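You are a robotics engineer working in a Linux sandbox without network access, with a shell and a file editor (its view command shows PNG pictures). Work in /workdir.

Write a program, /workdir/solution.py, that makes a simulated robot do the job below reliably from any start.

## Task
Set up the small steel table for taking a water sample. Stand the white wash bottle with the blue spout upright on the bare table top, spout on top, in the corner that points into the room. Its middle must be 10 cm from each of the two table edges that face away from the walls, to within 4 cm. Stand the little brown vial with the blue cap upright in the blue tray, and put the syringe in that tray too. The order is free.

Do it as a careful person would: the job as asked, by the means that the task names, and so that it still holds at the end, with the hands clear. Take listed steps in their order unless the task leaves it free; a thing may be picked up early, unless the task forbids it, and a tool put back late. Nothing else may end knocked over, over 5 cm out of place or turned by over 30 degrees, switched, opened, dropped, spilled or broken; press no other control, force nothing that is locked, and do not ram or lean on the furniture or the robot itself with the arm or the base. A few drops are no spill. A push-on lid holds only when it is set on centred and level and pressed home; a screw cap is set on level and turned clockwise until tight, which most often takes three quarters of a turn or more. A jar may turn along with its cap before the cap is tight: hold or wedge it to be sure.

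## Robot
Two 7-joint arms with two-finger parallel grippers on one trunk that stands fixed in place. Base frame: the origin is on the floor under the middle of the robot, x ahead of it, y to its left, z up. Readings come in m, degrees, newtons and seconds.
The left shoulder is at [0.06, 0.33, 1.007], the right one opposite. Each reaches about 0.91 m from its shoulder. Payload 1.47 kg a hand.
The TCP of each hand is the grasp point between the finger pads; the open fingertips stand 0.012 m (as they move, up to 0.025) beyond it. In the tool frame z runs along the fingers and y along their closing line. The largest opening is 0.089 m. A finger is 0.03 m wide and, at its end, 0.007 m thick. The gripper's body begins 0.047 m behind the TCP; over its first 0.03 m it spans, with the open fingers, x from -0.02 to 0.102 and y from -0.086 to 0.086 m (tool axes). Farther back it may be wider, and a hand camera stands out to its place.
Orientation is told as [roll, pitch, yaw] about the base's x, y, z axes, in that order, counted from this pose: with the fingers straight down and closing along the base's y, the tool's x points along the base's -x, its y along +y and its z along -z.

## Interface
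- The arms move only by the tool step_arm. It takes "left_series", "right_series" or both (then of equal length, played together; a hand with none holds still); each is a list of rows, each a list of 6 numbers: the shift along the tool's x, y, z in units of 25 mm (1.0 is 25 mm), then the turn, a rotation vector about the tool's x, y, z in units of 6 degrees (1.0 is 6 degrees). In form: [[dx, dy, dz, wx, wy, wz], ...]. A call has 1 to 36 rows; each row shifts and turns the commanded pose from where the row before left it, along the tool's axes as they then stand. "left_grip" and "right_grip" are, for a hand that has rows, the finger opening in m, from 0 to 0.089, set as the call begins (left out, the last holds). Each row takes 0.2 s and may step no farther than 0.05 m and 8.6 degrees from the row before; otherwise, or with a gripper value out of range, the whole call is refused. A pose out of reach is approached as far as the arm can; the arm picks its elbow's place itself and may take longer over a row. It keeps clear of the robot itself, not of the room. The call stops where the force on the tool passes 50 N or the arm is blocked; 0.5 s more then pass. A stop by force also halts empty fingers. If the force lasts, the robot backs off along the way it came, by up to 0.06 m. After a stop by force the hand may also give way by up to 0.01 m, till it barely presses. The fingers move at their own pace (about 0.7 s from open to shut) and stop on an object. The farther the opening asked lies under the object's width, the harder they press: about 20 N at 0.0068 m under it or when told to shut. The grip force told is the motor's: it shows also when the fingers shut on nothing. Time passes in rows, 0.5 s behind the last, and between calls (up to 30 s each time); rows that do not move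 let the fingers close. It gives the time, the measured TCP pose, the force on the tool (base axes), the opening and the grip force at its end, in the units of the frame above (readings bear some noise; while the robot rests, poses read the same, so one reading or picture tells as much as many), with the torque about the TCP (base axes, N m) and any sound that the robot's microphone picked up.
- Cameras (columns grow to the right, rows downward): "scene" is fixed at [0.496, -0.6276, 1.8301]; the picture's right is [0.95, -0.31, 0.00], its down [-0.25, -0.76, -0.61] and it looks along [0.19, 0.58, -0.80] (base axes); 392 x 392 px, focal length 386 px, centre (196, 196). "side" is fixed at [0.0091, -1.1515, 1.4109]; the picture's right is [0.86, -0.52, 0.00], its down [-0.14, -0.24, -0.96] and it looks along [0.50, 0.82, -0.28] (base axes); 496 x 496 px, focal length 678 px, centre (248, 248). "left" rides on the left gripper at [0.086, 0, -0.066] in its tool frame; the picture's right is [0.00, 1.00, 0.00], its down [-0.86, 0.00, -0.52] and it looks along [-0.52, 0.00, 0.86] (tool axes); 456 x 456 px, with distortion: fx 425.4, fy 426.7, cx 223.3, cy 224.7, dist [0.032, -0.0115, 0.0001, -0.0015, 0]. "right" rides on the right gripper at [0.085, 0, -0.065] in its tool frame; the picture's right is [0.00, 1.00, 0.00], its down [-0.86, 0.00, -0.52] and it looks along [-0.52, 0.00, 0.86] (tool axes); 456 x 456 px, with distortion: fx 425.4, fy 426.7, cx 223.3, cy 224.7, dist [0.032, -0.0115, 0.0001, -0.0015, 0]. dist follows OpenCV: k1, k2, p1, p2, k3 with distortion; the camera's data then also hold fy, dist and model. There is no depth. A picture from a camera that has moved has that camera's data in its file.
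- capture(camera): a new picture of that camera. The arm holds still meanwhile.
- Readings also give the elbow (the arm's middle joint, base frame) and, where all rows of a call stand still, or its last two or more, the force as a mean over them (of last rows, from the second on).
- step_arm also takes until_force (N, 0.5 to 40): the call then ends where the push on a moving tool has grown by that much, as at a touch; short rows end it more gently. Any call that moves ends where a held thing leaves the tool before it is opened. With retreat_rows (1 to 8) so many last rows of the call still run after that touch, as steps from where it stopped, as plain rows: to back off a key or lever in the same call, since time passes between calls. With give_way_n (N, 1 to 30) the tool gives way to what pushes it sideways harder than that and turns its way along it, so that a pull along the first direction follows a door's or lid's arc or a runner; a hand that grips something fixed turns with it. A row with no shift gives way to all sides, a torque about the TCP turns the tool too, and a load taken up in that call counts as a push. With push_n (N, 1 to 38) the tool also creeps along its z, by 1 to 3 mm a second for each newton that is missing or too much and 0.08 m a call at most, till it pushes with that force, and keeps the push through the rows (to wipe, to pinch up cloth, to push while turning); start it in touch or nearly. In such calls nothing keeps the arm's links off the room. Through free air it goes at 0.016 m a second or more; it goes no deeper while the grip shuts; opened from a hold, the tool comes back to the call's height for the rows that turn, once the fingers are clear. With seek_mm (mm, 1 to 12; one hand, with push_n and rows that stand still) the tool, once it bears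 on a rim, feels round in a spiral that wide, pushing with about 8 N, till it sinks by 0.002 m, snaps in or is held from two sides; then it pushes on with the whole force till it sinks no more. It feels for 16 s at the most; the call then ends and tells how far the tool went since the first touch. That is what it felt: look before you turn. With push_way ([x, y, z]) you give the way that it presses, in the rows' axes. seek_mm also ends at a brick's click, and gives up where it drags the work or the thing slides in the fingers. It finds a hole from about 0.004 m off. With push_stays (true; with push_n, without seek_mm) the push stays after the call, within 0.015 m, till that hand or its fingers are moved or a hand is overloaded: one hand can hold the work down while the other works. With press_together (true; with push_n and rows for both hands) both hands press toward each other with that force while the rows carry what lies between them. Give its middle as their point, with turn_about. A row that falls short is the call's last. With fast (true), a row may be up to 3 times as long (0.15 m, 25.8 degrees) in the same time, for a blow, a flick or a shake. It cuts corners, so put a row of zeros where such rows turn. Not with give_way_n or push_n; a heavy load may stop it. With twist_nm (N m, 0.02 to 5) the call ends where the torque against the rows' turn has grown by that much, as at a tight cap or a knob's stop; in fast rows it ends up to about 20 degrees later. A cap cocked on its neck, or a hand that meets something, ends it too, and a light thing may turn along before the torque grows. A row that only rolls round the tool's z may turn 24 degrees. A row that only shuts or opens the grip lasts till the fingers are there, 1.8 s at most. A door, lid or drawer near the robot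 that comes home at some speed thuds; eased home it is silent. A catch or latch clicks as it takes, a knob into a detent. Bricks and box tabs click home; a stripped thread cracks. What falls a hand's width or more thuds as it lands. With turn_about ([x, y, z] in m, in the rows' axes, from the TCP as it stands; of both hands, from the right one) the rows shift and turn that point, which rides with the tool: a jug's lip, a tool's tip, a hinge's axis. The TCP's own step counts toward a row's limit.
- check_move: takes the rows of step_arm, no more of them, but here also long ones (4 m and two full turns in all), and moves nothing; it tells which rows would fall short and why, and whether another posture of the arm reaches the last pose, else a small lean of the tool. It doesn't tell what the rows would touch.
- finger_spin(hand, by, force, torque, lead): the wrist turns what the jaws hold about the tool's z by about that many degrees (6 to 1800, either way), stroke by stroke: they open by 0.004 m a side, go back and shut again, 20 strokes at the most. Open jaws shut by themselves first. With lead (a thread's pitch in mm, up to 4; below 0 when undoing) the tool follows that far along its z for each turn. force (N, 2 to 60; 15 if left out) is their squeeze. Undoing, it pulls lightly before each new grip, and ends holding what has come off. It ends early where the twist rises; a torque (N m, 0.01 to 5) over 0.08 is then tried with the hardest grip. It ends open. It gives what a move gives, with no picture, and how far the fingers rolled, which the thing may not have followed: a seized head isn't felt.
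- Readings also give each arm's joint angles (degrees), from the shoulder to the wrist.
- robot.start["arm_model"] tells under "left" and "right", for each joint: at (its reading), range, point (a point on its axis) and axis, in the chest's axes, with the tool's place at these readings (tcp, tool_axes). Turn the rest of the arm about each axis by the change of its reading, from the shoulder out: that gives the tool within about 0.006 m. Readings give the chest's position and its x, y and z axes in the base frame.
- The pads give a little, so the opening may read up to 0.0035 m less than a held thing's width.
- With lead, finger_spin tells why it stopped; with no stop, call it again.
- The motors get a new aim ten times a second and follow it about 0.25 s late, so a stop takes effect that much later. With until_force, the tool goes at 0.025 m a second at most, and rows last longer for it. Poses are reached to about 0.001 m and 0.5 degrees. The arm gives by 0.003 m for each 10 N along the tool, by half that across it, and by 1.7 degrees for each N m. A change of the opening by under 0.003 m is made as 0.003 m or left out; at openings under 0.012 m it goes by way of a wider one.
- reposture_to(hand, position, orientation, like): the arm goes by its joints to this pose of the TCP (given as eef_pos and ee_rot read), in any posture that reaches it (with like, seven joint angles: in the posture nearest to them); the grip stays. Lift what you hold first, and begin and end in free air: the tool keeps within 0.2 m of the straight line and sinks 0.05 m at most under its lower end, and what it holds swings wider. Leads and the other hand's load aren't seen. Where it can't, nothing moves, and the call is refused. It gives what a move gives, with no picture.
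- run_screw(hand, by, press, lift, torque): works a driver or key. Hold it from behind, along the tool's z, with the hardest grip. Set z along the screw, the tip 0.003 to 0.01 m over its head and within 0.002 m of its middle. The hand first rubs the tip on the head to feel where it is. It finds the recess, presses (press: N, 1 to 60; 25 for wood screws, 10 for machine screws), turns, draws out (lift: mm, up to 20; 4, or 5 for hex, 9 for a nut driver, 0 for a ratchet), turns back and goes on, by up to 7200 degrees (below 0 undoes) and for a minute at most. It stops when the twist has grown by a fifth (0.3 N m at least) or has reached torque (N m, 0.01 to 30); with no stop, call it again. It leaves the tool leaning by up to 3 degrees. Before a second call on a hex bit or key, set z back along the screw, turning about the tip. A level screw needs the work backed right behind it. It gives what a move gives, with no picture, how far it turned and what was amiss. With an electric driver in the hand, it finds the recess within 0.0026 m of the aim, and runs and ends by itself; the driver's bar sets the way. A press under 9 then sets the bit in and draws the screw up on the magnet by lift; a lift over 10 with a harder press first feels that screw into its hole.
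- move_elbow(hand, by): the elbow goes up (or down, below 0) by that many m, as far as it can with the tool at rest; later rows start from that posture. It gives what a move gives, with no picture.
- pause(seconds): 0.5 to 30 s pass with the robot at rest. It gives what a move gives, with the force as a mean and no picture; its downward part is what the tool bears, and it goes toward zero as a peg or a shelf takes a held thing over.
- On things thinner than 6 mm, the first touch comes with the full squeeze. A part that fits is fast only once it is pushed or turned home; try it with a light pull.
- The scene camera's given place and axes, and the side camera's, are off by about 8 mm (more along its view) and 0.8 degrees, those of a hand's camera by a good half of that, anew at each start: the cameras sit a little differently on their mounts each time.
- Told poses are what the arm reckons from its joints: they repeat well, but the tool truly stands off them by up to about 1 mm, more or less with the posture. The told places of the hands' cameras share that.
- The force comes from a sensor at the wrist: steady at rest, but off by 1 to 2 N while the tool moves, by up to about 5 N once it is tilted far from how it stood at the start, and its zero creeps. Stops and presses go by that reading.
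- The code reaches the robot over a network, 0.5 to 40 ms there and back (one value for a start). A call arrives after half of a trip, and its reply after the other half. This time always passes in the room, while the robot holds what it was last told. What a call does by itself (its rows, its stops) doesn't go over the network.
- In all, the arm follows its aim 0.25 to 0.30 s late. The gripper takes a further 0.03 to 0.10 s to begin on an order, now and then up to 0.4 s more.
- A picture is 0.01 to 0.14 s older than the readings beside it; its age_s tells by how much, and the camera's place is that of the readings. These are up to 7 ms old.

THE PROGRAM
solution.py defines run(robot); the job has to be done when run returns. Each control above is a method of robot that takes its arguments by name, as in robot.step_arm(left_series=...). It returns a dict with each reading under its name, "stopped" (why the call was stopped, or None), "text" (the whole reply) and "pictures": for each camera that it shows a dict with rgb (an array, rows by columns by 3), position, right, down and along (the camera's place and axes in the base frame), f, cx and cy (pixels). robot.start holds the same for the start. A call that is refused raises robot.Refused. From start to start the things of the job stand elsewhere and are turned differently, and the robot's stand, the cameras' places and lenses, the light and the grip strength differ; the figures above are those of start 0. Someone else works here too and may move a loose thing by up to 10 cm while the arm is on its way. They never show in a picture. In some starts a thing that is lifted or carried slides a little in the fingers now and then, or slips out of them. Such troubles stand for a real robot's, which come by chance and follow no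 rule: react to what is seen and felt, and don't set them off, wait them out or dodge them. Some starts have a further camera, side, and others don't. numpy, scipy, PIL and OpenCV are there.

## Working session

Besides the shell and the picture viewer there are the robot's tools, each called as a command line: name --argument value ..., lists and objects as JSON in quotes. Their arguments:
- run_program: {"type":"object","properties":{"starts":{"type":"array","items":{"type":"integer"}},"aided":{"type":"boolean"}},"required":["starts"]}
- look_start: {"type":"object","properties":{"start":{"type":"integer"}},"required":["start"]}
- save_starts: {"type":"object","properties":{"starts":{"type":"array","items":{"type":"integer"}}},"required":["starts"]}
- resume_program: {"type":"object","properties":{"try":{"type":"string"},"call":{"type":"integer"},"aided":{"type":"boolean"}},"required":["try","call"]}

Start 0 reads:
time: 0.0
left_eef_pos: [0.3151, 0.0628, 1.2374]
left_ee_rot: [0.0, 0.0, 0.2]
left_wrist_force: [0.0, 0.0, 0.0]
left_ft_torque: [0.0, 0.0, 0.0]
left_gripper_width: 0.0887
left_finger_force: 0.1
left_joint angles: [42.1, -11.8, 3.4, 83.7, 0.7, 108.0, -134.2]
left_elbow: [0.0519, 0.3331, 1.305]
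right_eef_pos: [0.3471, -0.1813, 1.1787]
right_ee_rot: [0.0, 0.0, 0.0]
right_wrist_force: [0.0, 0.0, 0.0]
right_ft_torque: [0.0, 0.0, 0.0]
right_gripper_width: 0.0887
right_finger_force: 0.0
right_joint angles: [62.3, -28.6, -22.8, 105.8, -10.9, 100.7, -140.0]
right_elbow: [0.0331, -0.4261, 1.287]
chest position: [-0.0, 0.0002, 1.0071]
chest axes: [[1.0, 0.0, 0.0], [0.0, 1.0, 0.0], [0.0, 0.0, 1.0]]
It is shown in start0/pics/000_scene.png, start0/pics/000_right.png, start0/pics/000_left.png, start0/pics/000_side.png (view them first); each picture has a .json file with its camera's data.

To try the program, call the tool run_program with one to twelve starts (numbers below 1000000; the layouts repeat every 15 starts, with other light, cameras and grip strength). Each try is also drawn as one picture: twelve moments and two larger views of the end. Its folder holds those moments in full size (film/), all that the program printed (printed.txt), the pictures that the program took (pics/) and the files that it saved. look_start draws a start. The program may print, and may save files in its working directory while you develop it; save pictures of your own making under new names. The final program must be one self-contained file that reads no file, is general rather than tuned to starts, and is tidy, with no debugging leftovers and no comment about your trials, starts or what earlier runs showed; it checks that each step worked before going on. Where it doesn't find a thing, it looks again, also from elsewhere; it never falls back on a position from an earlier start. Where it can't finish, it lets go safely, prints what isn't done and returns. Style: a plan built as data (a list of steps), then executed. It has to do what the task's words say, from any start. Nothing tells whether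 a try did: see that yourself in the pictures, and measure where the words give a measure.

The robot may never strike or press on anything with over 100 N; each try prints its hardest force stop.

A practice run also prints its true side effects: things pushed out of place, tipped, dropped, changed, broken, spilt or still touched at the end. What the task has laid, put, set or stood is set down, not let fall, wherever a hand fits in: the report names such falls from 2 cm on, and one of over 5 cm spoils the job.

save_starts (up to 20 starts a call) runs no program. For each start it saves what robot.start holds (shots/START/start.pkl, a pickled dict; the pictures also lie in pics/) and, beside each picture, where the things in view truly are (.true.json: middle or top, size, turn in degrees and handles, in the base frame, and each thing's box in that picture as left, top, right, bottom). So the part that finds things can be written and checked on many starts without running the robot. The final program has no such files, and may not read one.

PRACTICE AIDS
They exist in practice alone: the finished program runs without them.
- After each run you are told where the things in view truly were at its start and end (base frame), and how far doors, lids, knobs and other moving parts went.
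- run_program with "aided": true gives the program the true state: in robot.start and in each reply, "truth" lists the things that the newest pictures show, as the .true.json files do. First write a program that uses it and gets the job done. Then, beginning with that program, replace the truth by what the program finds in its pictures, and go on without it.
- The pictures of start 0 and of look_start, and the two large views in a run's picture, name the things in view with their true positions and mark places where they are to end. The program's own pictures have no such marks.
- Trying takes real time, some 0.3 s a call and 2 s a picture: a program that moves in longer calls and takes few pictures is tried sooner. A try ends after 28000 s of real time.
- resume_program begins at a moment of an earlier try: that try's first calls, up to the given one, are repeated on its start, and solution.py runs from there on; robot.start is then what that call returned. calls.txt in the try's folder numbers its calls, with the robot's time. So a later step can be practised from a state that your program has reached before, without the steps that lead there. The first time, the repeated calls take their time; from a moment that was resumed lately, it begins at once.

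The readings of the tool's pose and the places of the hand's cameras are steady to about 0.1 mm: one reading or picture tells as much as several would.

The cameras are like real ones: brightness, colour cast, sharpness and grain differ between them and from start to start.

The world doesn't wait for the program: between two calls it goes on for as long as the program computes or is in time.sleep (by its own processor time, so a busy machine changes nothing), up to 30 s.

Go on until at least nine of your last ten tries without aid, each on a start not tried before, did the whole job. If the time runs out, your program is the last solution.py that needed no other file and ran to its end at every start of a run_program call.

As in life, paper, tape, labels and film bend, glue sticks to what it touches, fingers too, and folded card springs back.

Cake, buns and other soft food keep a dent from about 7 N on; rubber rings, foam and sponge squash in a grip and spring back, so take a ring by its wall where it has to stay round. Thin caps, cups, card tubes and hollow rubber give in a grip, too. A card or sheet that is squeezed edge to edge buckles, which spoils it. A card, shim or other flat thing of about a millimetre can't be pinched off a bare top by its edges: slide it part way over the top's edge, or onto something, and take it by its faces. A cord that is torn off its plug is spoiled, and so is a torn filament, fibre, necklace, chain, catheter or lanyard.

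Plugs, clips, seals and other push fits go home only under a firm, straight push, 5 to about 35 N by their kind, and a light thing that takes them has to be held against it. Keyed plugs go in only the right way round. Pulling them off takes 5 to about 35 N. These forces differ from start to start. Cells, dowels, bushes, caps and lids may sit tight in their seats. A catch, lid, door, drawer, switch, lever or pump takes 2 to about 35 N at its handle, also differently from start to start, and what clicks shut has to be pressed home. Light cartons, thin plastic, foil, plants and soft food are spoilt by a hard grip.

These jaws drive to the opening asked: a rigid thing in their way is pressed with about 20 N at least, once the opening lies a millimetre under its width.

```bash
cd /workdir; ls -laR . | head -50; for f in start0/pics/*.json; do echo $f; cat $f; echo; done; nproc; free -g; python3 -c "import cv2, scipy, numpy; print(cv2.__version__, scipy.__version__, numpy.__version__)"; pip list 2>/dev/null
```

```text
.:
total 16
drwxr-xr-x  4 agent agent 4096 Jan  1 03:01 .
drwxr-xr-x 22 root  root  4096 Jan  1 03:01 ..
drwxr-xr-x  2 agent agent 4096 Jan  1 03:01 pics
drwxr-xr-x  3 agent agent 4096 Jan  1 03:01 start0

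./pics:
total 8
drwxr-xr-x 2 agent agent 4096 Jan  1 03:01 .
drwxr-xr-x 4 agent agent 4096 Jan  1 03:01 ..

./start0:
total 12
drwxr-xr-x 3 agent agent 4096 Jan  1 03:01 .
drwxr-xr-x 4 agent agent 4096 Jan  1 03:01 ..
drwxr-xr-x 2 agent agent 4096 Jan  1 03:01 pics

./start0/pics:
total 1144
drwxr-xr-x 2 agent agent   4096 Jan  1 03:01 .
drwxr-xr-x 3 agent agent   4096 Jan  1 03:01 ..
-rw-r--r-- 1 agent agent    273 Jan  1  1970 000_left.json
-rw-r--r-- 1 agent agent 285122 Jan  1  1970 000_left.png
-rw-r--r-- 1 agent agent    276 Jan  1  1970 000_right.json
-rw-r--r-- 1 agent agent 269018 Jan  1  1970 000_right.png
-rw-r--r-- 1 agent agent    196 Jan  1  1970 000_scene.json
-rw-r--r-- 1 agent agent 244187 Jan  1  1970 000_scene.png
-rw-r--r-- 1 agent agent    198 Jan  1  1970 000_side.json
-rw-r--r-- 1 agent agent 344050 Jan  1  1970 000_side.png
start0/pics/000_left.json
{"position": [0.2289, 0.0627, 1.3035], "right": [-0.0037, 1.0, 0.0005], "down": [0.8563, 0.0029, 0.5165], "along": [0.5165, 0.0023, -0.8563], "f": 425.4, "cx": 223.3, "cy": 224.7, "fy": 426.7, "dist": [0.032, -0.0115, 0.0001, -0.0015, 0], "model": "radial", "age_s": 0.041}
start0/pics/000_right.json
{"position": [0.2625, -0.1818, 1.2434], "right": [-0.0005, 1.0, -0.0005], "down": [0.8562, 0.0007, 0.5165], "along": [0.5165, -0.0002, -0.8562], "f": 425.4, "cx": 223.3, "cy": 224.7, "fy": 426.7, "dist": [0.032, -0.0115, 0.0001, -0.0015, 0], "model": "radial", "age_s": 0.019}
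start0/pics/000_scene.json
{"position": [0.496, -0.6276, 1.8301], "right": [0.9491, -0.3149, 0.0], "down": [-0.2505, -0.755, -0.606], "along": [0.1908, 0.5752, -0.7954], "f": 386.0, "cx": 196.0, "cy": 196.0, "age_s": 0.095}
start0/pics/000_side.json
{"position": [0.0091, -1.1515, 1.4109], "right": [0.8552, -0.5182, 0.0], "down": [-0.1446, -0.2386, -0.9603], "along": [0.4977, 0.8213, -0.279], "f": 677.9, "cx": 248.0, "cy": 248.0, "age_s": 0.053}
2
               total        used        free      shared  buff/cache   available
Mem:               3           0           3           0           0           3
Swap:              0           0           0
4.12.0 1.16.1 2.3.5
```

View /workdir/start0/pics/000_scene.png

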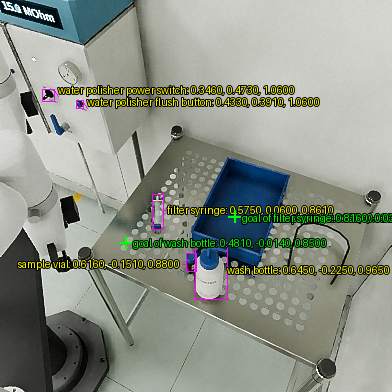

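View /workdir/start0/pics/000_right.png

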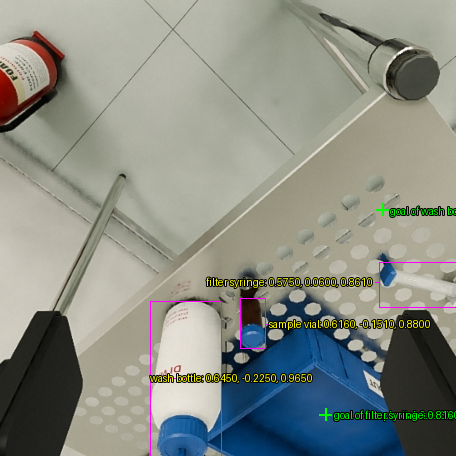

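View /workdir/start0/pics/000_left.png

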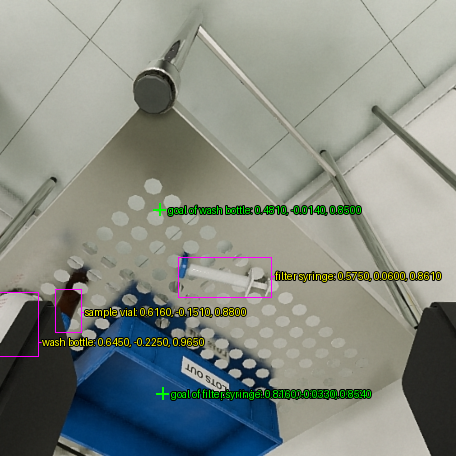

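View /workdir/start0/pics/000_side.png

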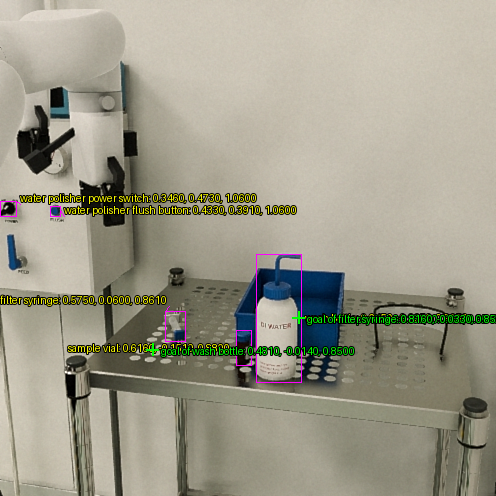

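save_starts --starts '[0,1,2,3,4,5,6,7,8,9,10,11,12,13,14,15,16,17,18,19]'

```text
shots/0: start.pkl, pics/000_scene.true.json, pics/000_right.true.json, pics/000_left.true.json, pics/000_side.true.json
shots/1: start.pkl, pics/000_scene.true.json, pics/000_right.true.json, pics/000_left.true.json, pics/000_side.true.json
shots/2: start.pkl, pics/000_scene.true.json, pics/000_right.true.json, pics/000_left.true.json, pics/000_side.true.json
shots/3: start.pkl, pics/000_scene.true.json, pics/000_right.true.json, pics/000_left.true.json, pics/000_side.true.json
shots/4: start.pkl, pics/000_scene.true.json, pics/000_right.true.json, pics/000_left.true.json, pics/000_side.true.json
shots/5: start.pkl, pics/000_scene.true.json, pics/000_right.true.json, pics/000_left.true.json, pics/000_side.true.json
shots/6: start.pkl, pics/000_scene.true.json, pics/000_right.true.json, pics/000_left.true.json, pics/000_side.true.json
shots/7: start.pkl, pics/000_scene.true.json, pics/000_right.true.json, pics/000_left.true.json, pics/000_side.true.json
shots/8: start.pkl, pics/000_scene.true.json, pics/000_right.true.json, pics/000_left.true.json, pics/000_side.true.json
shots/9: start.pkl, pics/000_scene.true.json, pics/000_right.true.json, pics/000_left.true.json, pics/000_side.true.json
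shots/10: start.pkl, pics/000_scene.true.json, pics/000_right.true.json, pics/000_left.true.json, pics/000_side.true.json
shots/11: start.pkl, pics/000_scene.true.json, pics/000_right.true.json, pics/000_left.true.json, pics/000_side.true.json
shots/12: start.pkl, pics/000_scene.true.json, pics/000_right.true.json, pics/000_left.true.json, pics/000_side.true.json
shots/13: start.pkl, pics/000_scene.true.json, pics/000_right.true.json, pics/000_left.true.json, pics/000_side.true.json
shots/14: start.pkl, pics/000_scene.true.json, pics/000_right.true.json, pics/000_left.true.json, pics/000_side.true.json
shots/15: start.pkl, pics/000_scene.true.json, pics/000_right.true.json, pics/000_left.true.json, pics/000_side.true.json
shots/16: start.pkl, pics/000_scene.true.json, pics/000_right.true.json, pics/000_left.true.json, pics/000_side.true.json
shots/17: start.pkl, pics/000_scene.true.json, pics/000_right.true.json, pics/000_left.true.json, pics/000_side.true.json
shots/18: start.pkl, pics/000_scene.true.json, pics/000_right.true.json, pics/000_left.true.json, pics/000_side.true.json
shots/19: start.pkl, pics/000_scene.true.json, pics/000_right.true.json, pics/000_left.true.json, pics/000_side.true.json
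```

```bash
cd /workdir; ls shots/0 shots/0/pics; cat shots/0/pics/000_scene.true.json; echo; python3 -c "
import pickle, pprint
d=pickle.load(open('shots/0/start.pkl','rb'))
for k,v in d.items():
    if k=='pictures':
        for c,p in v.items(): print(c,{kk:(vv if kk!='rgb' else vv.shape) for kk,vv in p.items()})
    else:
        print(k); pprint.pprint(v, width=160)
"
```

```text
shots/0:
pics
start.pkl

shots/0/pics:
000_left.json
000_left.png
000_left.true.json
000_right.json
000_right.png
000_right.true.json
000_scene.json
000_scene.png
000_scene.true.json
000_side.json
000_side.png
000_side.true.json
{"time_s": 0.0, "things": [{"name": "sample vial", "centre": [0.616, -0.151, 0.88], "size": [0.027, 0.027, 0.06], "yaw": 45.0, "tilt": 0, "foot_top_z": [0.85, 0.91], "box": [186, 253, 196, 271]}, {"name": "blue parts tray", "top": [0.816, -0.033, 0.854], "size": [0.288, 0.188], "yaw": 48.0}, {"name": "filter syringe", "centre": [0.575, 0.06, 0.861], "size": [0.12, 0.032, 0.022], "yaw": 74.0, "tilt": 0, "foot_top_z": [0.85, 0.872], "box": [152, 194, 163, 229]}, {"name": "wash bottle", "centre": [0.645, -0.225, 0.965], "size": [0.08, 0.072, 0.23], "yaw": -37.0, "tilt": 0, "foot_top_z": [0.85, 1.08], "box": [195, 245, 227, 299]}, {"name": "service table", "top": [0.785, -0.064, 0.85], "size": [0.64, 0.5], "yaw": 135.0}, {"name": "water polisher flush button", "centre": [0.433, 0.391, 1.06], "handles": [[0.431, 0.388, 1.06]], "moves": "slides", "axis": [0.71, 0.71, 0.0], "now": -0.0, "shut_open": [0.0, 0.003], "box": [76, 100, 83, 108]}, {"name": "water polisher power switch", "centre": [0.346, 0.473, 1.06], "handles": [[0.341, 0.468, 1.06]], "moves": "turns", "axis": [0.71, 0.71, 0.0], "pivot": [0.354, 0.481, 1.06], "now": 90.0, "shut_open": [0.0, 90.0], "box": [42,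 89, 54, 101]}]}
stopped
None
text
('time: 0.0\n'
 'left_eef_pos: [0.3151, 0.0628, 1.2374]\n'
 'left_ee_rot: [0.0, 0.0, 0.2]\n'
 'left_wrist_force: [0.0, 0.0, 0.0]\n'
 'left_ft_torque: [0.0, 0.0, 0.0]\n'
 'left_gripper_width: 0.0887\n'
 'left_finger_force: 0.1\n'
 'left_joint angles: [42.1, -11.8, 3.4, 83.7, 0.7, 108.0, -134.2]\n'
 'left_elbow: [0.0519, 0.3331, 1.305]\n'
 'right_eef_pos: [0.3471, -0.1813, 1.1787]\n'
 'right_ee_rot: [0.0, 0.0, 0.0]\n'
 'right_wrist_force: [0.0, 0.0, 0.0]\n'
 'right_ft_torque: [0.0, 0.0, 0.0]\n'
 'right_gripper_width: 0.0887\n'
 'right_finger_force: 0.0\n'
 'right_joint angles: [62.3, -28.6, -22.8, 105.8, -10.9, 100.7, -140.0]\n'
 'right_elbow: [0.0331, -0.4261, 1.287]\n'
 'chest position: [-0.0, 0.0002, 1.0071]\n'
 'chest axes: [[1.0, 0.0, 0.0], [0.0, 1.0, 0.0], [0.0, 0.0, 1.0]]')
time
0.0
left_eef_pos
[0.3151, 0.0628, 1.2374]
left_ee_rot
[0.0, 0.0, 0.2]
left_wrist_force
[0.0, 0.0, 0.0]
left_ft_torque
[0.0, 0.0, 0.0]
left_gripper_width
0.0887
left_finger_force
0.1
left_joint angles
[42.1, -11.8, 3.4, 83.7, 0.7, 108.0, -134.2]
left_elbow
[0.0519, 0.3331, 1.305]
right_eef_pos
[0.3471, -0.1813, 1.1787]
right_ee_rot
[0.0, 0.0, 0.0]
right_wrist_force
[0.0, 0.0, 0.0]
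right_ft_torque
[0.0, 0.0, 0.0]
right_gripper_width
0.0887
right_finger_force
0.0
right_joint angles
[62.3, -28.6, -22.8, 105.8, -10.9, 100.7, -140.0]
right_elbow
[0.0331, -0.4261, 1.287]
chest position
[-0.0, 0.0002, 1.0071]
chest axes
[[1.0, 0.0, 0.0], [0.0, 1.0, 0.0], [0.0, 0.0, 1.0]]
scene {'position': array([ 0.496 , -0.6276,  1.8301]), 'right': array([ 0.9491, -0.3149,  0.    ]), 'down': array([-0.2505, -0.755 , -0.606 ]), 'along': array([ 0.1908,  0.5752, -0.7954]), 'f': 386.0, 'cx': 196.0, 'cy': 196.0, 'age_s': 0.095, 'rgb': (392, 392, 3)}
right {'position': array([ 0.2625, -0.1818,  1.2434]), 'right': array([-5.e-04,  1.e+00, -5.e-04]), 'down': array([8.562e-01, 7.000e-04, 5.165e-01]), 'along': array([ 5.165e-01, -2.000e-04, -8.562e-01]), 'f': 425.4, 'cx': 223.3, 'cy': 224.7, 'fy': 426.7, 'dist': array([ 0.032 , -0.0115,  0.0001, -0.0015,  0.    ]), 'model': 'radial', 'age_s': 0.019, 'rgb': (456, 456, 3)}
left {'position': array([0.2289, 0.0627, 1.3035]), 'right': array([-3.7e-03,  1.0e+00,  5.0e-04]), 'down': array([0.8563, 0.0029, 0.5165]), 'along': array([ 0.5165,  0.0023, -0.8563]), 'f': 425.4, 'cx': 223.3, 'cy': 224.7, 'fy': 426.7, 'dist': array([ 0.032 , -0.0115,  0.0001, -0.0015,  0.    ]), 'model': 'radial', 'age_s': 0.041, 'rgb': (456, 456, 3)}
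side {'position': array([ 0.0091, -1.1515,  1.4109]), 'right': array([ 0.8552, -0.5182,  0.    ]), 'down': array([-0.1446, -0.2386, -0.9603]), 'along': array([ 0.4977,  0.8213, -0.279 ]), 'f': 677.9, 'cx': 248.0, 'cy': 248.0, 'age_s': 0.053, 'rgb': (496, 496, 3)}
arm_model
{'left': {'at': [42.12, -11.77, 3.35, 83.74, 0.72, 108.04, -134.22],
          'axis': [[0.0, 0.0, -1.0],
                   [0.6707, 0.7417, 0.0],
                   [0.1513, -0.1368, -0.979],
                   [0.712, 0.7021, 0.0119],
                   [-0.6651, 0.6798, -0.3092],
                   [0.7148, 0.6993, 0.0],
                   [0.0003, -0.0004, 1.0]],
          'point': [[0.06, 0.33, 0.0],
                    [0.06, 0.33, 0.0],
                    [0.0157, 0.3701, 0.2868],
                    [0.0517, 0.3334, 0.2975],
                    [0.262, 0.117, 0.4771],
                    [0.262, 0.117, 0.4771],
                    [0.3151, 0.0627, 0.3801]],
          'range': [[-175.0, 175.0], [-116.0, 118.0], [-175.0, 175.0], [-3.0, 181.0], [-175.0, 175.0], [-95.0, 178.0], [-175.0, 175.0]],
          'slides': [False, False, False, False, False, False, False],
          'tcp': [0.3151, 0.0628, 0.2303],
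          'tool_axes': [[-1.0, -0.0027, 0.0003], [-0.0027, 1.0, 0.0004], [-0.0003, 0.0004, -1.0]]},
 'right': {'at': [62.32, -28.59, -22.83, 105.82, -10.9, 100.7, -139.97],
           'axis': [[0.0, 0.0, 1.0],
                    [-0.8856, 0.4645, 0.0],
                    [-0.2223, -0.4238, 0.8781],
                    [-0.658, 0.7298, 0.1857],
                    [0.7528, 0.6317, 0.185],
                    [-0.6427, 0.7661, -0.0001],
                    [-0.0004, -0.0006, -1.0]],
           'point': [[0.06, -0.33, 0.0],
                     [0.06, -0.33, 0.0],
                     [-0.0051, -0.4542, 0.2573],
                     [0.0326, -0.426, 0.2804],
                     [0.2891, -0.2299, 0.4186],
                     [0.2891, -0.2299, 0.4186],
                     [0.3473, -0.1811, 0.3215]],
           'range': [[-175.0, 175.0], [-116.0, 118.0], [-175.0, 175.0], [-3.0, 181.0], [-175.0, 175.0], [-95.0, 178.0], [-175.0, 175.0]],
           'slides': [False, False, False, False, False, False, False],
           'tcp': [0.3472, -0.1812, 0.1717],
           'tool_axes': [[-1.0, 0.0006, 0.0004], [0.0006, 1.0, -0.0006], [-0.0004, -0.0006, -1.0]]}}
```

```bash
cd /workdir; mkdir -p dev; cat > dev/mont.py <<'E'
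import pickle, numpy as np, cv2, sys
def mont(ims, cols):
    h=max(i.shape[0] for i in ims); w=max(i.shape[1] for i in ims)
    rows=(len(ims)+cols-1)//cols
    M=np.zeros((rows*h,cols*w,3),np.uint8)
    for k,i in enumerate(ims):
        M[k//cols*h:k//cols*h+i.shape[0],k%cols*w:k%cols*w+i.shape[1]]=i
    return M
if __name__=='__main__':
  for cam in ['scene','left','right','side']:
    ims=[]
    for s in range(15):
        d=pickle.load(open(f'shots/{s}/start.pkl','rb'))
        im=d['pictures'][cam]['rgb'][:,:,::-1].copy()
        cv2.putText(im,str(s),(5,20),0,0.7,(0,0,255),2)
        ims.append(im)
    cv2.imwrite(f'dev/m_{cam}.png',mont(ims,4))
E
python3 dev/mont.py
```

```text
(no output)
```

View /workdir/dev/m_scene.png

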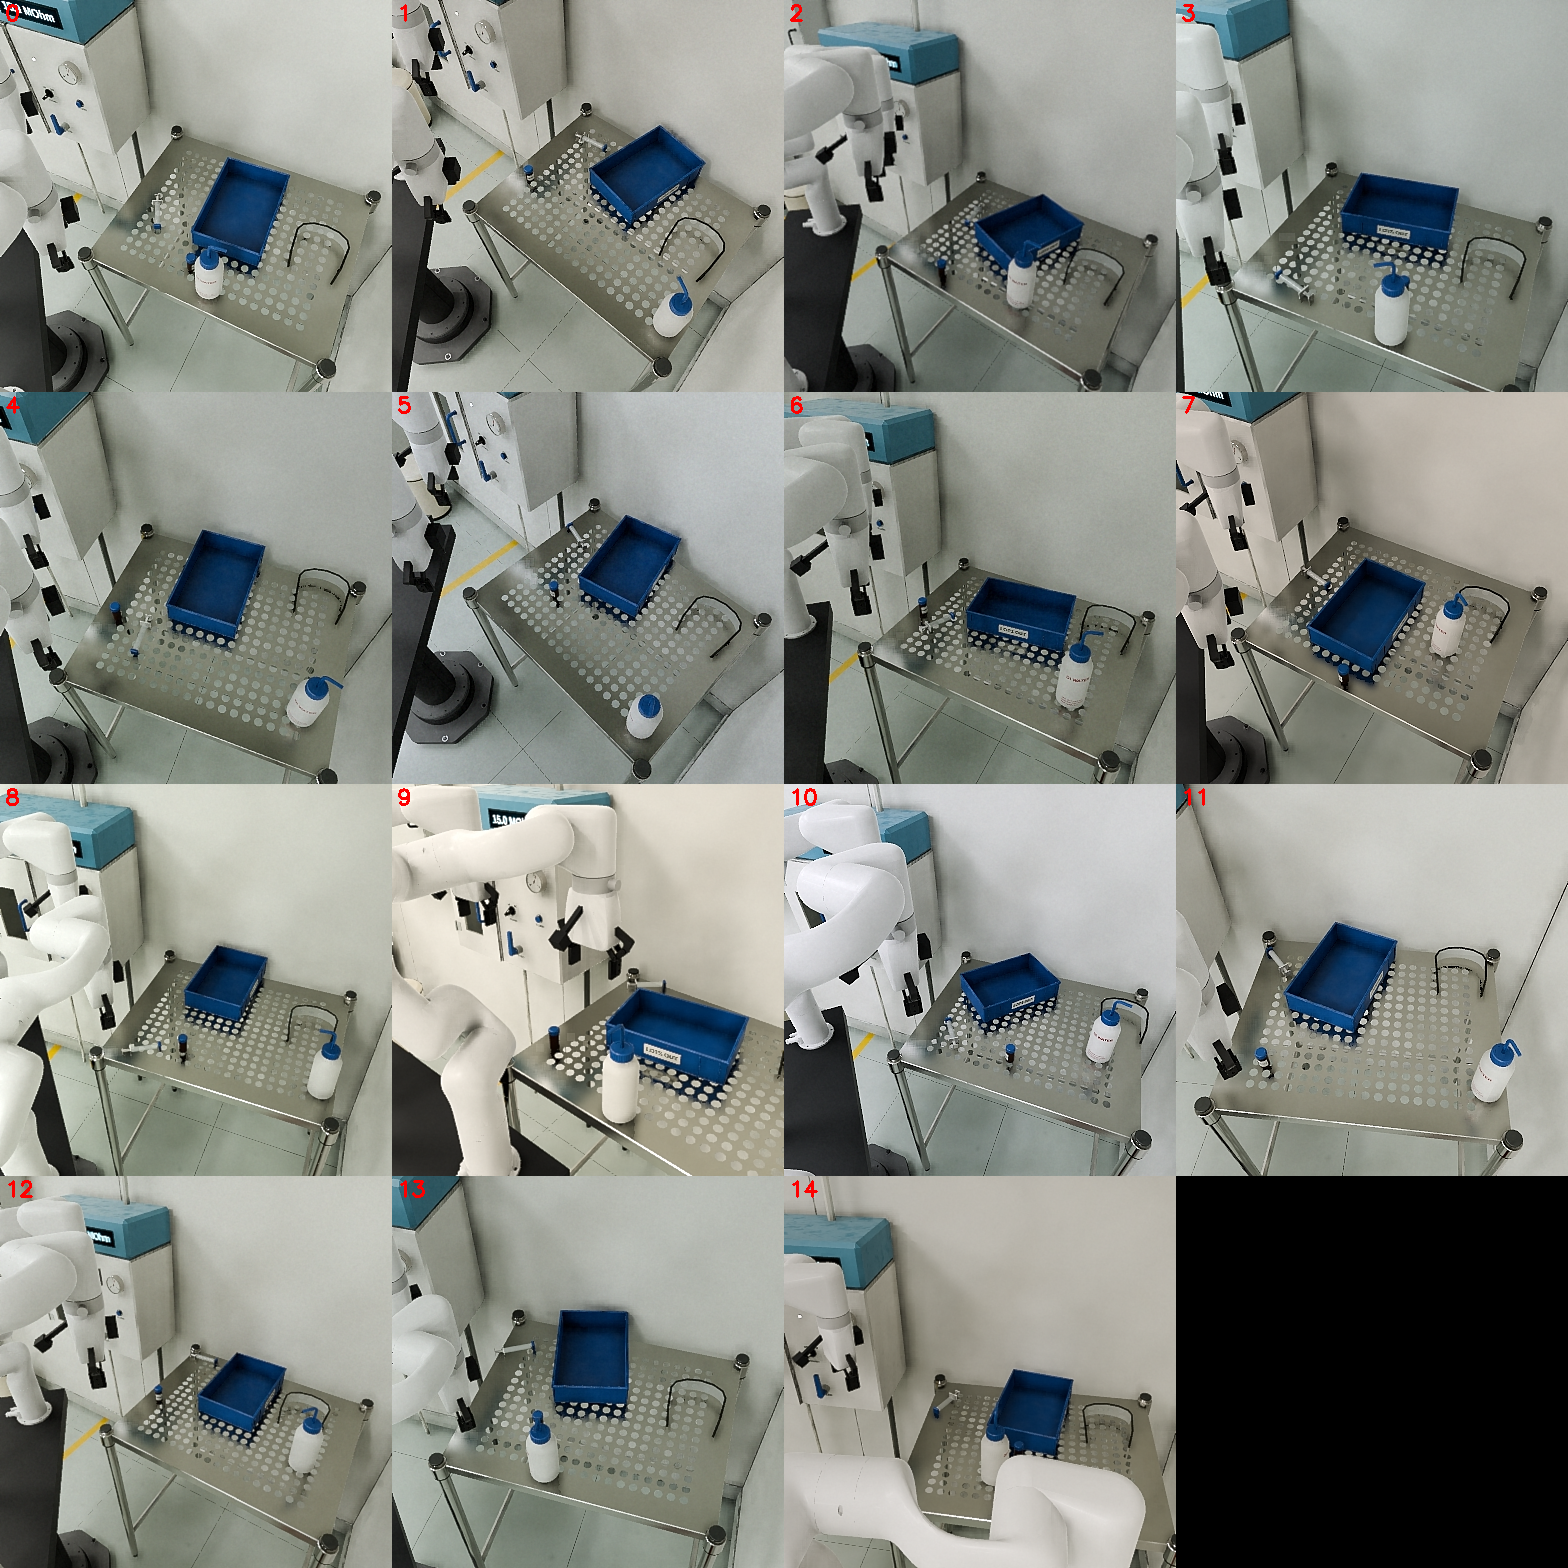

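```bash
cd /workdir; python3 -c "
import json,pickle,glob
for s in range(20):
    d=pickle.load(open(f'shots/{s}/start.pkl','rb'))
    T={}
    for f in glob.glob(f'shots/{s}/pics/*.true.json'):
        for t in json.load(open(f))['things']: T[t['name']]=t
    print(s, 'L',d['left_eef_pos'],d['left_ee_rot'],'R',d['right_eef_pos'],d['right_ee_rot'],'chest',d['chest position'],list(d['pictures']), d['pictures']['scene']['position'],d['pictures']['scene']['f'])
    for n in sorted(T):
        t=T[n]
        if 'switch' in n: continue
        print('    ',n[:14],t.get('centre',t.get('top')),t.get('size'),t.get('yaw'),t.get('tilt'))
"
```

```text
0 L [0.3151, 0.0628, 1.2374] [0.0, 0.0, 0.2] R [0.3471, -0.1813, 1.1787] [0.0, 0.0, 0.0] chest [-0.0, 0.0002, 1.0071] ['scene', 'right', 'left', 'side'] [ 0.496  -0.6276  1.8301] 386.0
     blue parts tra [0.816, -0.033, 0.854] [0.288, 0.188] 48.0 None
     filter syringe [0.575, 0.06, 0.861] [0.12, 0.032, 0.022] 74.0 0
     sample vial [0.616, -0.151, 0.88] [0.027, 0.027, 0.06] 45.0 0
     service table [0.785, -0.064, 0.85] [0.64, 0.5] 135.0 None
     wash bottle [0.645, -0.225, 0.965] [0.08, 0.072, 0.23] -37.0 0
     water polisher [0.433, 0.391, 1.06] None None None
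1 L [0.3333, 0.2057, 1.2192] [0.0, 0.0, 0.0] R [0.3775, -0.1044, 1.1444] [0.0, 0.0, 0.0] chest [-0.0001, -0.0, 1.007] ['scene', 'right', 'left', 'side'] [ 0.6447 -0.5497  1.8001] 358.8
     blue parts tra [0.894, 0.118, 0.854] [0.288, 0.188] 32.0 None
     filter syringe [0.735, 0.286, 0.861] [0.12, 0.032, 0.022] 142.0 0
     sample vial [0.525, 0.15, 0.88] [0.027, 0.027, 0.06] 27.0 0
     service table [0.785, 0.007, 0.85] [0.64, 0.5] 135.0 None
     wash bottle [0.867, -0.333, 0.965] [0.08, 0.072, 0.23] 102.0 0
     water polisher [0.341, 0.51, 0.951] None None None
     water polisher [0.433, 0.462, 1.06] None None None
2 L [0.3652, 0.1402, 1.1431] [0.0, 0.0, 0.0] R [0.3643, -0.1431, 1.2213] [0.0, 0.0, 0.0] chest [0.0, -0.0001, 1.0071] ['scene', 'right', 'left', 'side'] [ 0.4863 -0.8036  1.642 ] 336.4
     blue parts tra [0.788, 0.009, 0.854] [0.288, 0.188] 23.0 None
     filter syringe [0.627, 0.159, 0.861] [0.12, 0.032, 0.022] 57.0 0
     sample vial [0.49, -0.105, 0.88] [0.027, 0.027, 0.06] 97.0 0
     service table [0.75, -0.028, 0.85] [0.64, 0.5] 135.0 None
     wash bottle [0.7, -0.23, 0.965] [0.08, 0.072, 0.23] -42.0 0
     water polisher [0.398, 0.426, 1.06] None None None
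3 L [0.3779, 0.103, 1.1594] [0.0, 0.1, 0.0] R [0.3303, -0.2104, 1.1632] [0.1, 0.1, 0.0] chest [-0.0, 0.0001, 1.0069] ['scene', 'right', 'left', 'side'] [ 0.3926 -0.7679  1.6735] 428.3
     blue parts tra [0.817, 0.099, 0.854] [0.288, 0.188] -37.0 None
     filter syringe [0.464, -0.05, 0.861] [0.12, 0.032, 0.022] -60.0 0
     sample vial [0.705, -0.166, 0.88] [0.027, 0.027, 0.06] 151.0 0
     service table [0.75, -0.028, 0.85] [0.64, 0.5] 135.0 None
     wash bottle [0.632, -0.251, 0.965] [0.08, 0.072, 0.23] 167.0 0
4 L [0.3816, 0.0858, 1.1857] [0.0, 0.0, 0.0] R [0.3562, -0.1643, 1.2074] [-0.1, -0.2, -0.2] chest [0.0, 0.0, 1.0068] ['scene', 'right', 'left', 'side'] [ 0.4515 -0.5817  1.8336] 397.5
     blue parts tra [0.811, 0.036, 0.854] [0.288, 0.188] 45.0 None
     filter syringe [0.545, -0.025, 0.861] [0.12, 0.032, 0.022] 50.0 0
     sample vial [0.504, 0.063, 0.88] [0.027, 0.027, 0.06] 113.0 0
     service table [0.75, -0.099, 0.85] [0.64, 0.5] 135.0 None
     wash bottle [0.831, -0.396, 0.965] [0.08, 0.072, 0.23] -60.0 0
     water polisher [0.305, 0.404, 0.951] None None None
     water polisher [0.398, 0.355, 1.06] None None None
5 L [0.3551, 0.1648, 1.1833] [-0.1, -0.1, -0.1] R [0.3787, -0.0978, 1.1956] [0.1, 0.0, 0.0] chest [0.0002, 0.0, 1.0069] ['scene', 'right', 'left', 'side'] [ 0.7138 -0.5556  1.8039] 360.5
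     blue parts tra [0.846, 0.151, 0.854] [0.288, 0.188] 58.0 None
     filter syringe [0.672, 0.291, 0.861] [0.12, 0.032, 0.022] -63.0 0
     sample vial [0.606, 0.054, 0.88] [0.027, 0.027, 0.06] -56.0 0
     service table [0.785, 0.007, 0.85] [0.64, 0.5] 135.0 None
     wash bottle [0.839, -0.339, 0.965] [0.08, 0.072, 0.23] -106.0 0
     water polisher [0.341, 0.51, 0.951] None None None
     water polisher [0.433, 0.462, 1.06] None None None
6 L [0.3623, 0.1487, 1.1571] [0.0, 0.0, 0.0] R [0.3464, -0.1828, 1.1863] [0.0, 0.0, 0.0] chest [-0.0001, -0.0, 1.0069] ['scene', 'right', 'left', 'side'] [ 0.4128 -0.8078  1.6102] 364.4
     blue parts tra [0.793, 0.028, 0.854] [0.288, 0.188] -37.0 None
     filter syringe [0.528, 0.078, 0.861] [0.12, 0.032, 0.022] -160.0 0
     sample vial [0.494, 0.146, 0.88] [0.027, 0.027, 0.06] 31.0 0
     service table [0.75, -0.028, 0.85] [0.64, 0.5] 135.0 None
     wash bottle [0.803, -0.296, 0.965] [0.08, 0.072, 0.23] -21.0 0
     water polisher [0.398, 0.426, 1.06] None None None
7 L [0.3774, 0.1049, 1.1424] [0.0, 0.0, 0.0] R [0.3278, -0.2141, 1.1513] [0.0, 0.0, 0.0] chest [0.0, -0.0002, 1.0071] ['scene', 'right', 'left', 'side'] [ 0.4612 -0.7019  1.7752] 401.5
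     blue parts tra [0.669, -0.02, 0.854] [0.288, 0.188] -137.0 None
     filter syringe [0.551, 0.179, 0.861] [0.12, 0.032, 0.022] 122.0 0
     parts tray [0.669, -0.02, 0.885] [0.3, 0.2, 0.07] -137.0 0
     sample vial [0.553, -0.191, 0.88] [0.027, 0.027, 0.06] -94.0 0
     service table [0.75, -0.028, 0.85] [0.64, 0.5] 135.0 None
     wash bottle [0.841, -0.172, 0.965] [0.08, 0.072, 0.23] -84.0 0
     water polisher [0.305, 0.475, 0.951] None None None
     water polisher [0.398, 0.426, 1.06] None None None
8 L [0.3157, 0.0535, 1.2316] [0.0, 0.0, 0.0] R [0.3182, -0.2288, 1.1757] [0.0, -0.1, 0.1] chest [0.0001, -0.0, 1.007] ['scene', 'right', 'left', 'side'] [ 0.2084 -0.9975  1.8545] 434.4
     blue parts tra [0.817, 0.076, 0.854] [0.288, 0.188] 42.0 None
     filter syringe [0.436, -0.089, 0.861] [0.12, 0.032, 0.022] 167.0 0
     sample vial [0.552, -0.139, 0.88] [0.027, 0.027, 0.06] -139.0 0
     service table [0.75, -0.099, 0.85] [0.64, 0.5] 135.0 None
     wash bottle [0.845, -0.431, 0.965] [0.08, 0.072, 0.23] 137.0 0
     water polisher [0.305, 0.404, 0.951] None None None
     water polisher [0.398, 0.355, 1.06] None None None
9 L [0.3167, -0.0488, 1.1674] [0.0, 0.0, 0.1] R [0.3042, -0.4174, 1.1574] [0.4, -0.2, 0.2] chest [0.0, -0.0, 1.007] ['scene', 'right', 'left', 'side'] [-0.277  -0.8743  1.5339] 424.6
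     blue parts tra [0.555, -0.486, 0.854] [0.288, 0.188] 99.0 None
     filter syringe [0.75, -0.277, 0.861] [0.12, 0.032, 0.022] 130.0 0
     parts tray [0.555, -0.486, 0.885] [0.3, 0.2, 0.07] 99.0 0
     sample vial [0.347, -0.256, 0.88] [0.027, 0.027, 0.06] 80.0 0
     service table [0.51, -0.55, 0.85] [0.64, 0.5] 90.0 None
     wash bottle [0.27, -0.508, 0.965] [0.08, 0.072, 0.23] 172.0 0
     water polisher [0.552, 0.12, 0.951] None None None
     water polisher [0.583, 0.02, 1.06] None None None
10 L [0.369, 0.131, 1.2309] [0.0, 0.0, 0.0] R [0.3629, -0.1467, 1.23] [0.1, -0.1, 0.0] chest [-0.0, 0.0, 1.0071] ['scene', 'right', 'left', 'side'] [ 0.3132 -0.6425  1.6511] 322.1
     blue parts tra [0.76, 0.142, 0.854] [0.288, 0.188] -178.0 None
     filter syringe [0.495, 0.036, 0.861] [0.12, 0.032, 0.022] -99.0 0
     sample vial [0.621, -0.13, 0.88] [0.027, 0.027, 0.06] -116.0 0
     service table [0.75, -0.028, 0.85] [0.64, 0.5] 135.0 None
     wash bottle [0.877, -0.226, 0.965] [0.08, 0.072, 0.23] -56.0 0
     water polisher [0.305, 0.475, 0.951] None None None
     water polisher [0.398, 0.426, 1.06] None None None
11 L [0.3643, 0.1434, 1.1636] [0.0, 0.0, 0.0] R [0.38, -0.0933, 1.1791] [0.0, 0.0, 0.0] chest [0.0, 0.0001, 1.007] ['scene', 'right', 'left', 'side'] [ 0.3579 -0.5337  1.7762] 417.5
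     blue parts tra [0.783, 0.127, 0.854] [0.288, 0.188] -152.0 None
     filter syringe [0.669, 0.307, 0.861] [0.12, 0.032, 0.022] -92.0 0
     sample vial [0.469, 0.033, 0.88] [0.027, 0.027, 0.06] -40.0 0
     service table [0.75, -0.028, 0.85] [0.64, 0.5] 135.0 None
     wash bottle [0.847, -0.359, 0.965] [0.08, 0.072, 0.23] -111.0 0
     water polisher [0.305, 0.475, 0.951] None None None
     water polisher [0.398, 0.426, 1.06] None None None
12 L [0.3497, 0.1756, 1.2143] [0.0, 0.0, -0.1] R [0.3747, -0.115, 1.2174] [0.0, -0.1, -0.1] chest [-0.0001, 0.0, 1.0071] ['scene', 'right', 'left', 'side'] [ 0.4422 -0.722   1.6443] 332.8
     blue parts tra [0.827, 0.115, 0.854] [0.288, 0.188] 45.0 None
     filter syringe [0.749, 0.369, 0.861] [0.12, 0.032, 0.022] 139.0 0
     sample vial [0.529, 0.165, 0.88] [0.027, 0.027, 0.06] 1.0 0
     wash bottle [0.882, -0.21, 0.965] [0.08, 0.072, 0.23] -177.0 0
     water polisher [0.341, 0.51, 0.951] None None None
     water polisher [0.433, 0.462, 1.06] None None None
13 L [0.3511, 0.1738, 1.149] [0.0, 0.0, 0.0] R [0.3826, -0.0824, 1.141] [0.0, 0.0, 0.0] chest [0.0001, 0.0001, 1.007] ['scene', 'right', 'left', 'side'] [ 0.3016 -0.8018  2.0092] 538.5
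     blue parts tra [0.81, 0.132, 0.854] [0.288, 0.188] -121.0 None
     filter syringe [0.631, 0.287, 0.861] [0.12, 0.032, 0.022] 165.0 0
     sample vial [0.576, -0.004, 0.88] [0.027, 0.027, 0.06] -118.0 0
     service table [0.75, -0.028, 0.85] [0.64, 0.5] 135.0 None
     wash bottle [0.53, -0.134, 0.965] [0.08, 0.072, 0.23] -126.0 0
     water polisher [0.305, 0.475, 0.951] None None None
14 L [0.3499, 0.1746, 1.1419] [0.1, 0.0, -0.2] R [0.359, -0.5968, 1.1475] [0.0, -0.1, -0.2] chest [0.0, -0.0001, 1.0068] ['scene', 'right', 'left', 'side'] [ 0.0874 -0.7587  1.7676] 454.4
     blue parts tra [0.865, 0.041, 0.854] [0.288, 0.188] 36.0 None
     filter syringe [0.684, 0.257, 0.861] [0.12, 0.032, 0.022] 20.0 0
     sample vial [0.711, -0.077, 0.88] [0.027, 0.027, 0.06] 142.0 0
     service table [0.785, -0.064, 0.85] [0.64, 0.5] 135.0 None
     wash bottle [0.619, -0.086, 0.965] [0.08, 0.072, 0.23] 46.0 0
     water polisher [0.341, 0.44, 0.951] None None None
     water polisher [0.433, 0.391, 1.06] None None None
15 L [0.3671, 0.1368, 1.1427] [0.0, 0.0, 0.0] R [0.3428, -0.189, 1.2332] [0.0, 0.0, 0.0] chest [-0.0, 0.0001, 1.0071] ['scene', 'right', 'left', 'side'] [ 0.6037 -0.6309  1.8524] 364.7
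     blue parts tra [0.816, -0.033, 0.854] [0.288, 0.188] 48.0 None
     filter syringe [0.575, 0.06, 0.861] [0.12, 0.032, 0.022] 74.0 0
     sample vial [0.616, -0.151, 0.88] [0.027, 0.027, 0.06] 45.0 0
     service table [0.785, -0.064, 0.85] [0.64, 0.5] 135.0 None
     wash bottle [0.645, -0.225, 0.965] [0.08, 0.072, 0.23] -37.0 0
     water polisher [0.341, 0.44, 0.951] None None None
     water polisher [0.433, 0.391, 1.06] None None None
16 L [0.3542, 0.1661, 1.1725] [0.0, 0.1, 0.0] R [0.3693, -0.1301, 1.2264] [0.1, -0.1, 0.0] chest [-0.0003, -0.0, 1.007] ['scene', 'right', 'left', 'side'] [ 0.2731 -0.5703  1.6435] 414.4
     blue parts tra [0.894, 0.118, 0.854] [0.288, 0.188] 32.0 None
     filter syringe [0.735, 0.286, 0.861] [0.12, 0.032, 0.022] 142.0 0
     sample vial [0.525, 0.15, 0.88] [0.027, 0.027, 0.06] 27.0 0
     service table [0.785, 0.007, 0.85] [0.64, 0.5] 135.0 None
     wash bottle [0.867, -0.333, 0.965] [0.08, 0.072, 0.23] 102.0 0
     water polisher [0.341, 0.51, 0.951] None None None
     water polisher [0.433, 0.462, 1.06] None None None
17 L [0.3647, 0.144, 1.1505] [0.2, -0.1, 0.2] R [0.3483, -0.1801, 1.229] [0.0, 0.0, -0.1] chest [0.0001, -0.0001, 1.007] ['scene', 'right', 'left', 'side'] [ 0.3215 -0.9853  1.9252] 492.1
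     blue parts tra [0.788, 0.009, 0.854] [0.288, 0.188] 23.0 None
     filter syringe [0.627, 0.159, 0.861] [0.12, 0.032, 0.022] 57.0 0
     sample vial [0.49, -0.105, 0.88] [0.027, 0.027, 0.06] 97.0 0
     service table [0.75, -0.028, 0.85] [0.64, 0.5] 135.0 None
     wash bottle [0.7, -0.23, 0.965] [0.08, 0.072, 0.23] -42.0 0
     water polisher [0.305, 0.475, 0.951] None None None
     water polisher [0.398, 0.426, 1.06] None None None
18 L [0.3641, 0.1443, 1.1524] [0.0, 0.0, 0.0] R [0.3564, -0.1636, 1.2004] [-0.1, 0.0, -0.2] chest [-0.0001, 0.0, 1.007] ['scene', 'right', 'left', 'side'] [ 0.8184 -0.2962  1.9704] 421.7
     blue parts tra [0.817, 0.099, 0.854] [0.288, 0.188] -37.0 None
     filter syringe [0.464, -0.05, 0.861] [0.12, 0.032, 0.022] -60.0 0
     sample vial [0.705, -0.166, 0.88] [0.027, 0.027, 0.06] 151.0 0
     service table [0.75, -0.028, 0.85] [0.64, 0.5] 135.0 None
     wash bottle [0.632, -0.251, 0.965] [0.08, 0.072, 0.23] 167.0 0
     water polisher [0.305, 0.475, 0.951] None None None
     water polisher [0.398, 0.426, 1.06] None None None
19 L [0.3815, 0.0896, 1.1746] [-0.1, -0.2, -0.1] R [0.3409, -0.1931, 1.2349] [0.0, 0.0, 0.0] chest [-0.0001, -0.0002, 1.007] ['scene', 'right', 'left', 'side'] [ 0.01   -1.3059  2.0493] 538.5
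     blue parts tra [0.811, 0.036, 0.854] [0.288, 0.188] 45.0 None
     filter syringe [0.545, -0.025, 0.861] [0.12, 0.032, 0.022] 50.0 0
     sample vial [0.504, 0.063, 0.88] [0.027, 0.027, 0.06] 113.0 0
     service table [0.75, -0.099, 0.85] [0.64, 0.5] 135.0 None
     wash bottle [0.831, -0.396, 0.965] [0.08, 0.072, 0.23] -60.0 0
     water polisher [0.305, 0.404, 0.951] None None None
     water polisher [0.398, 0.355, 1.06] None None None
```

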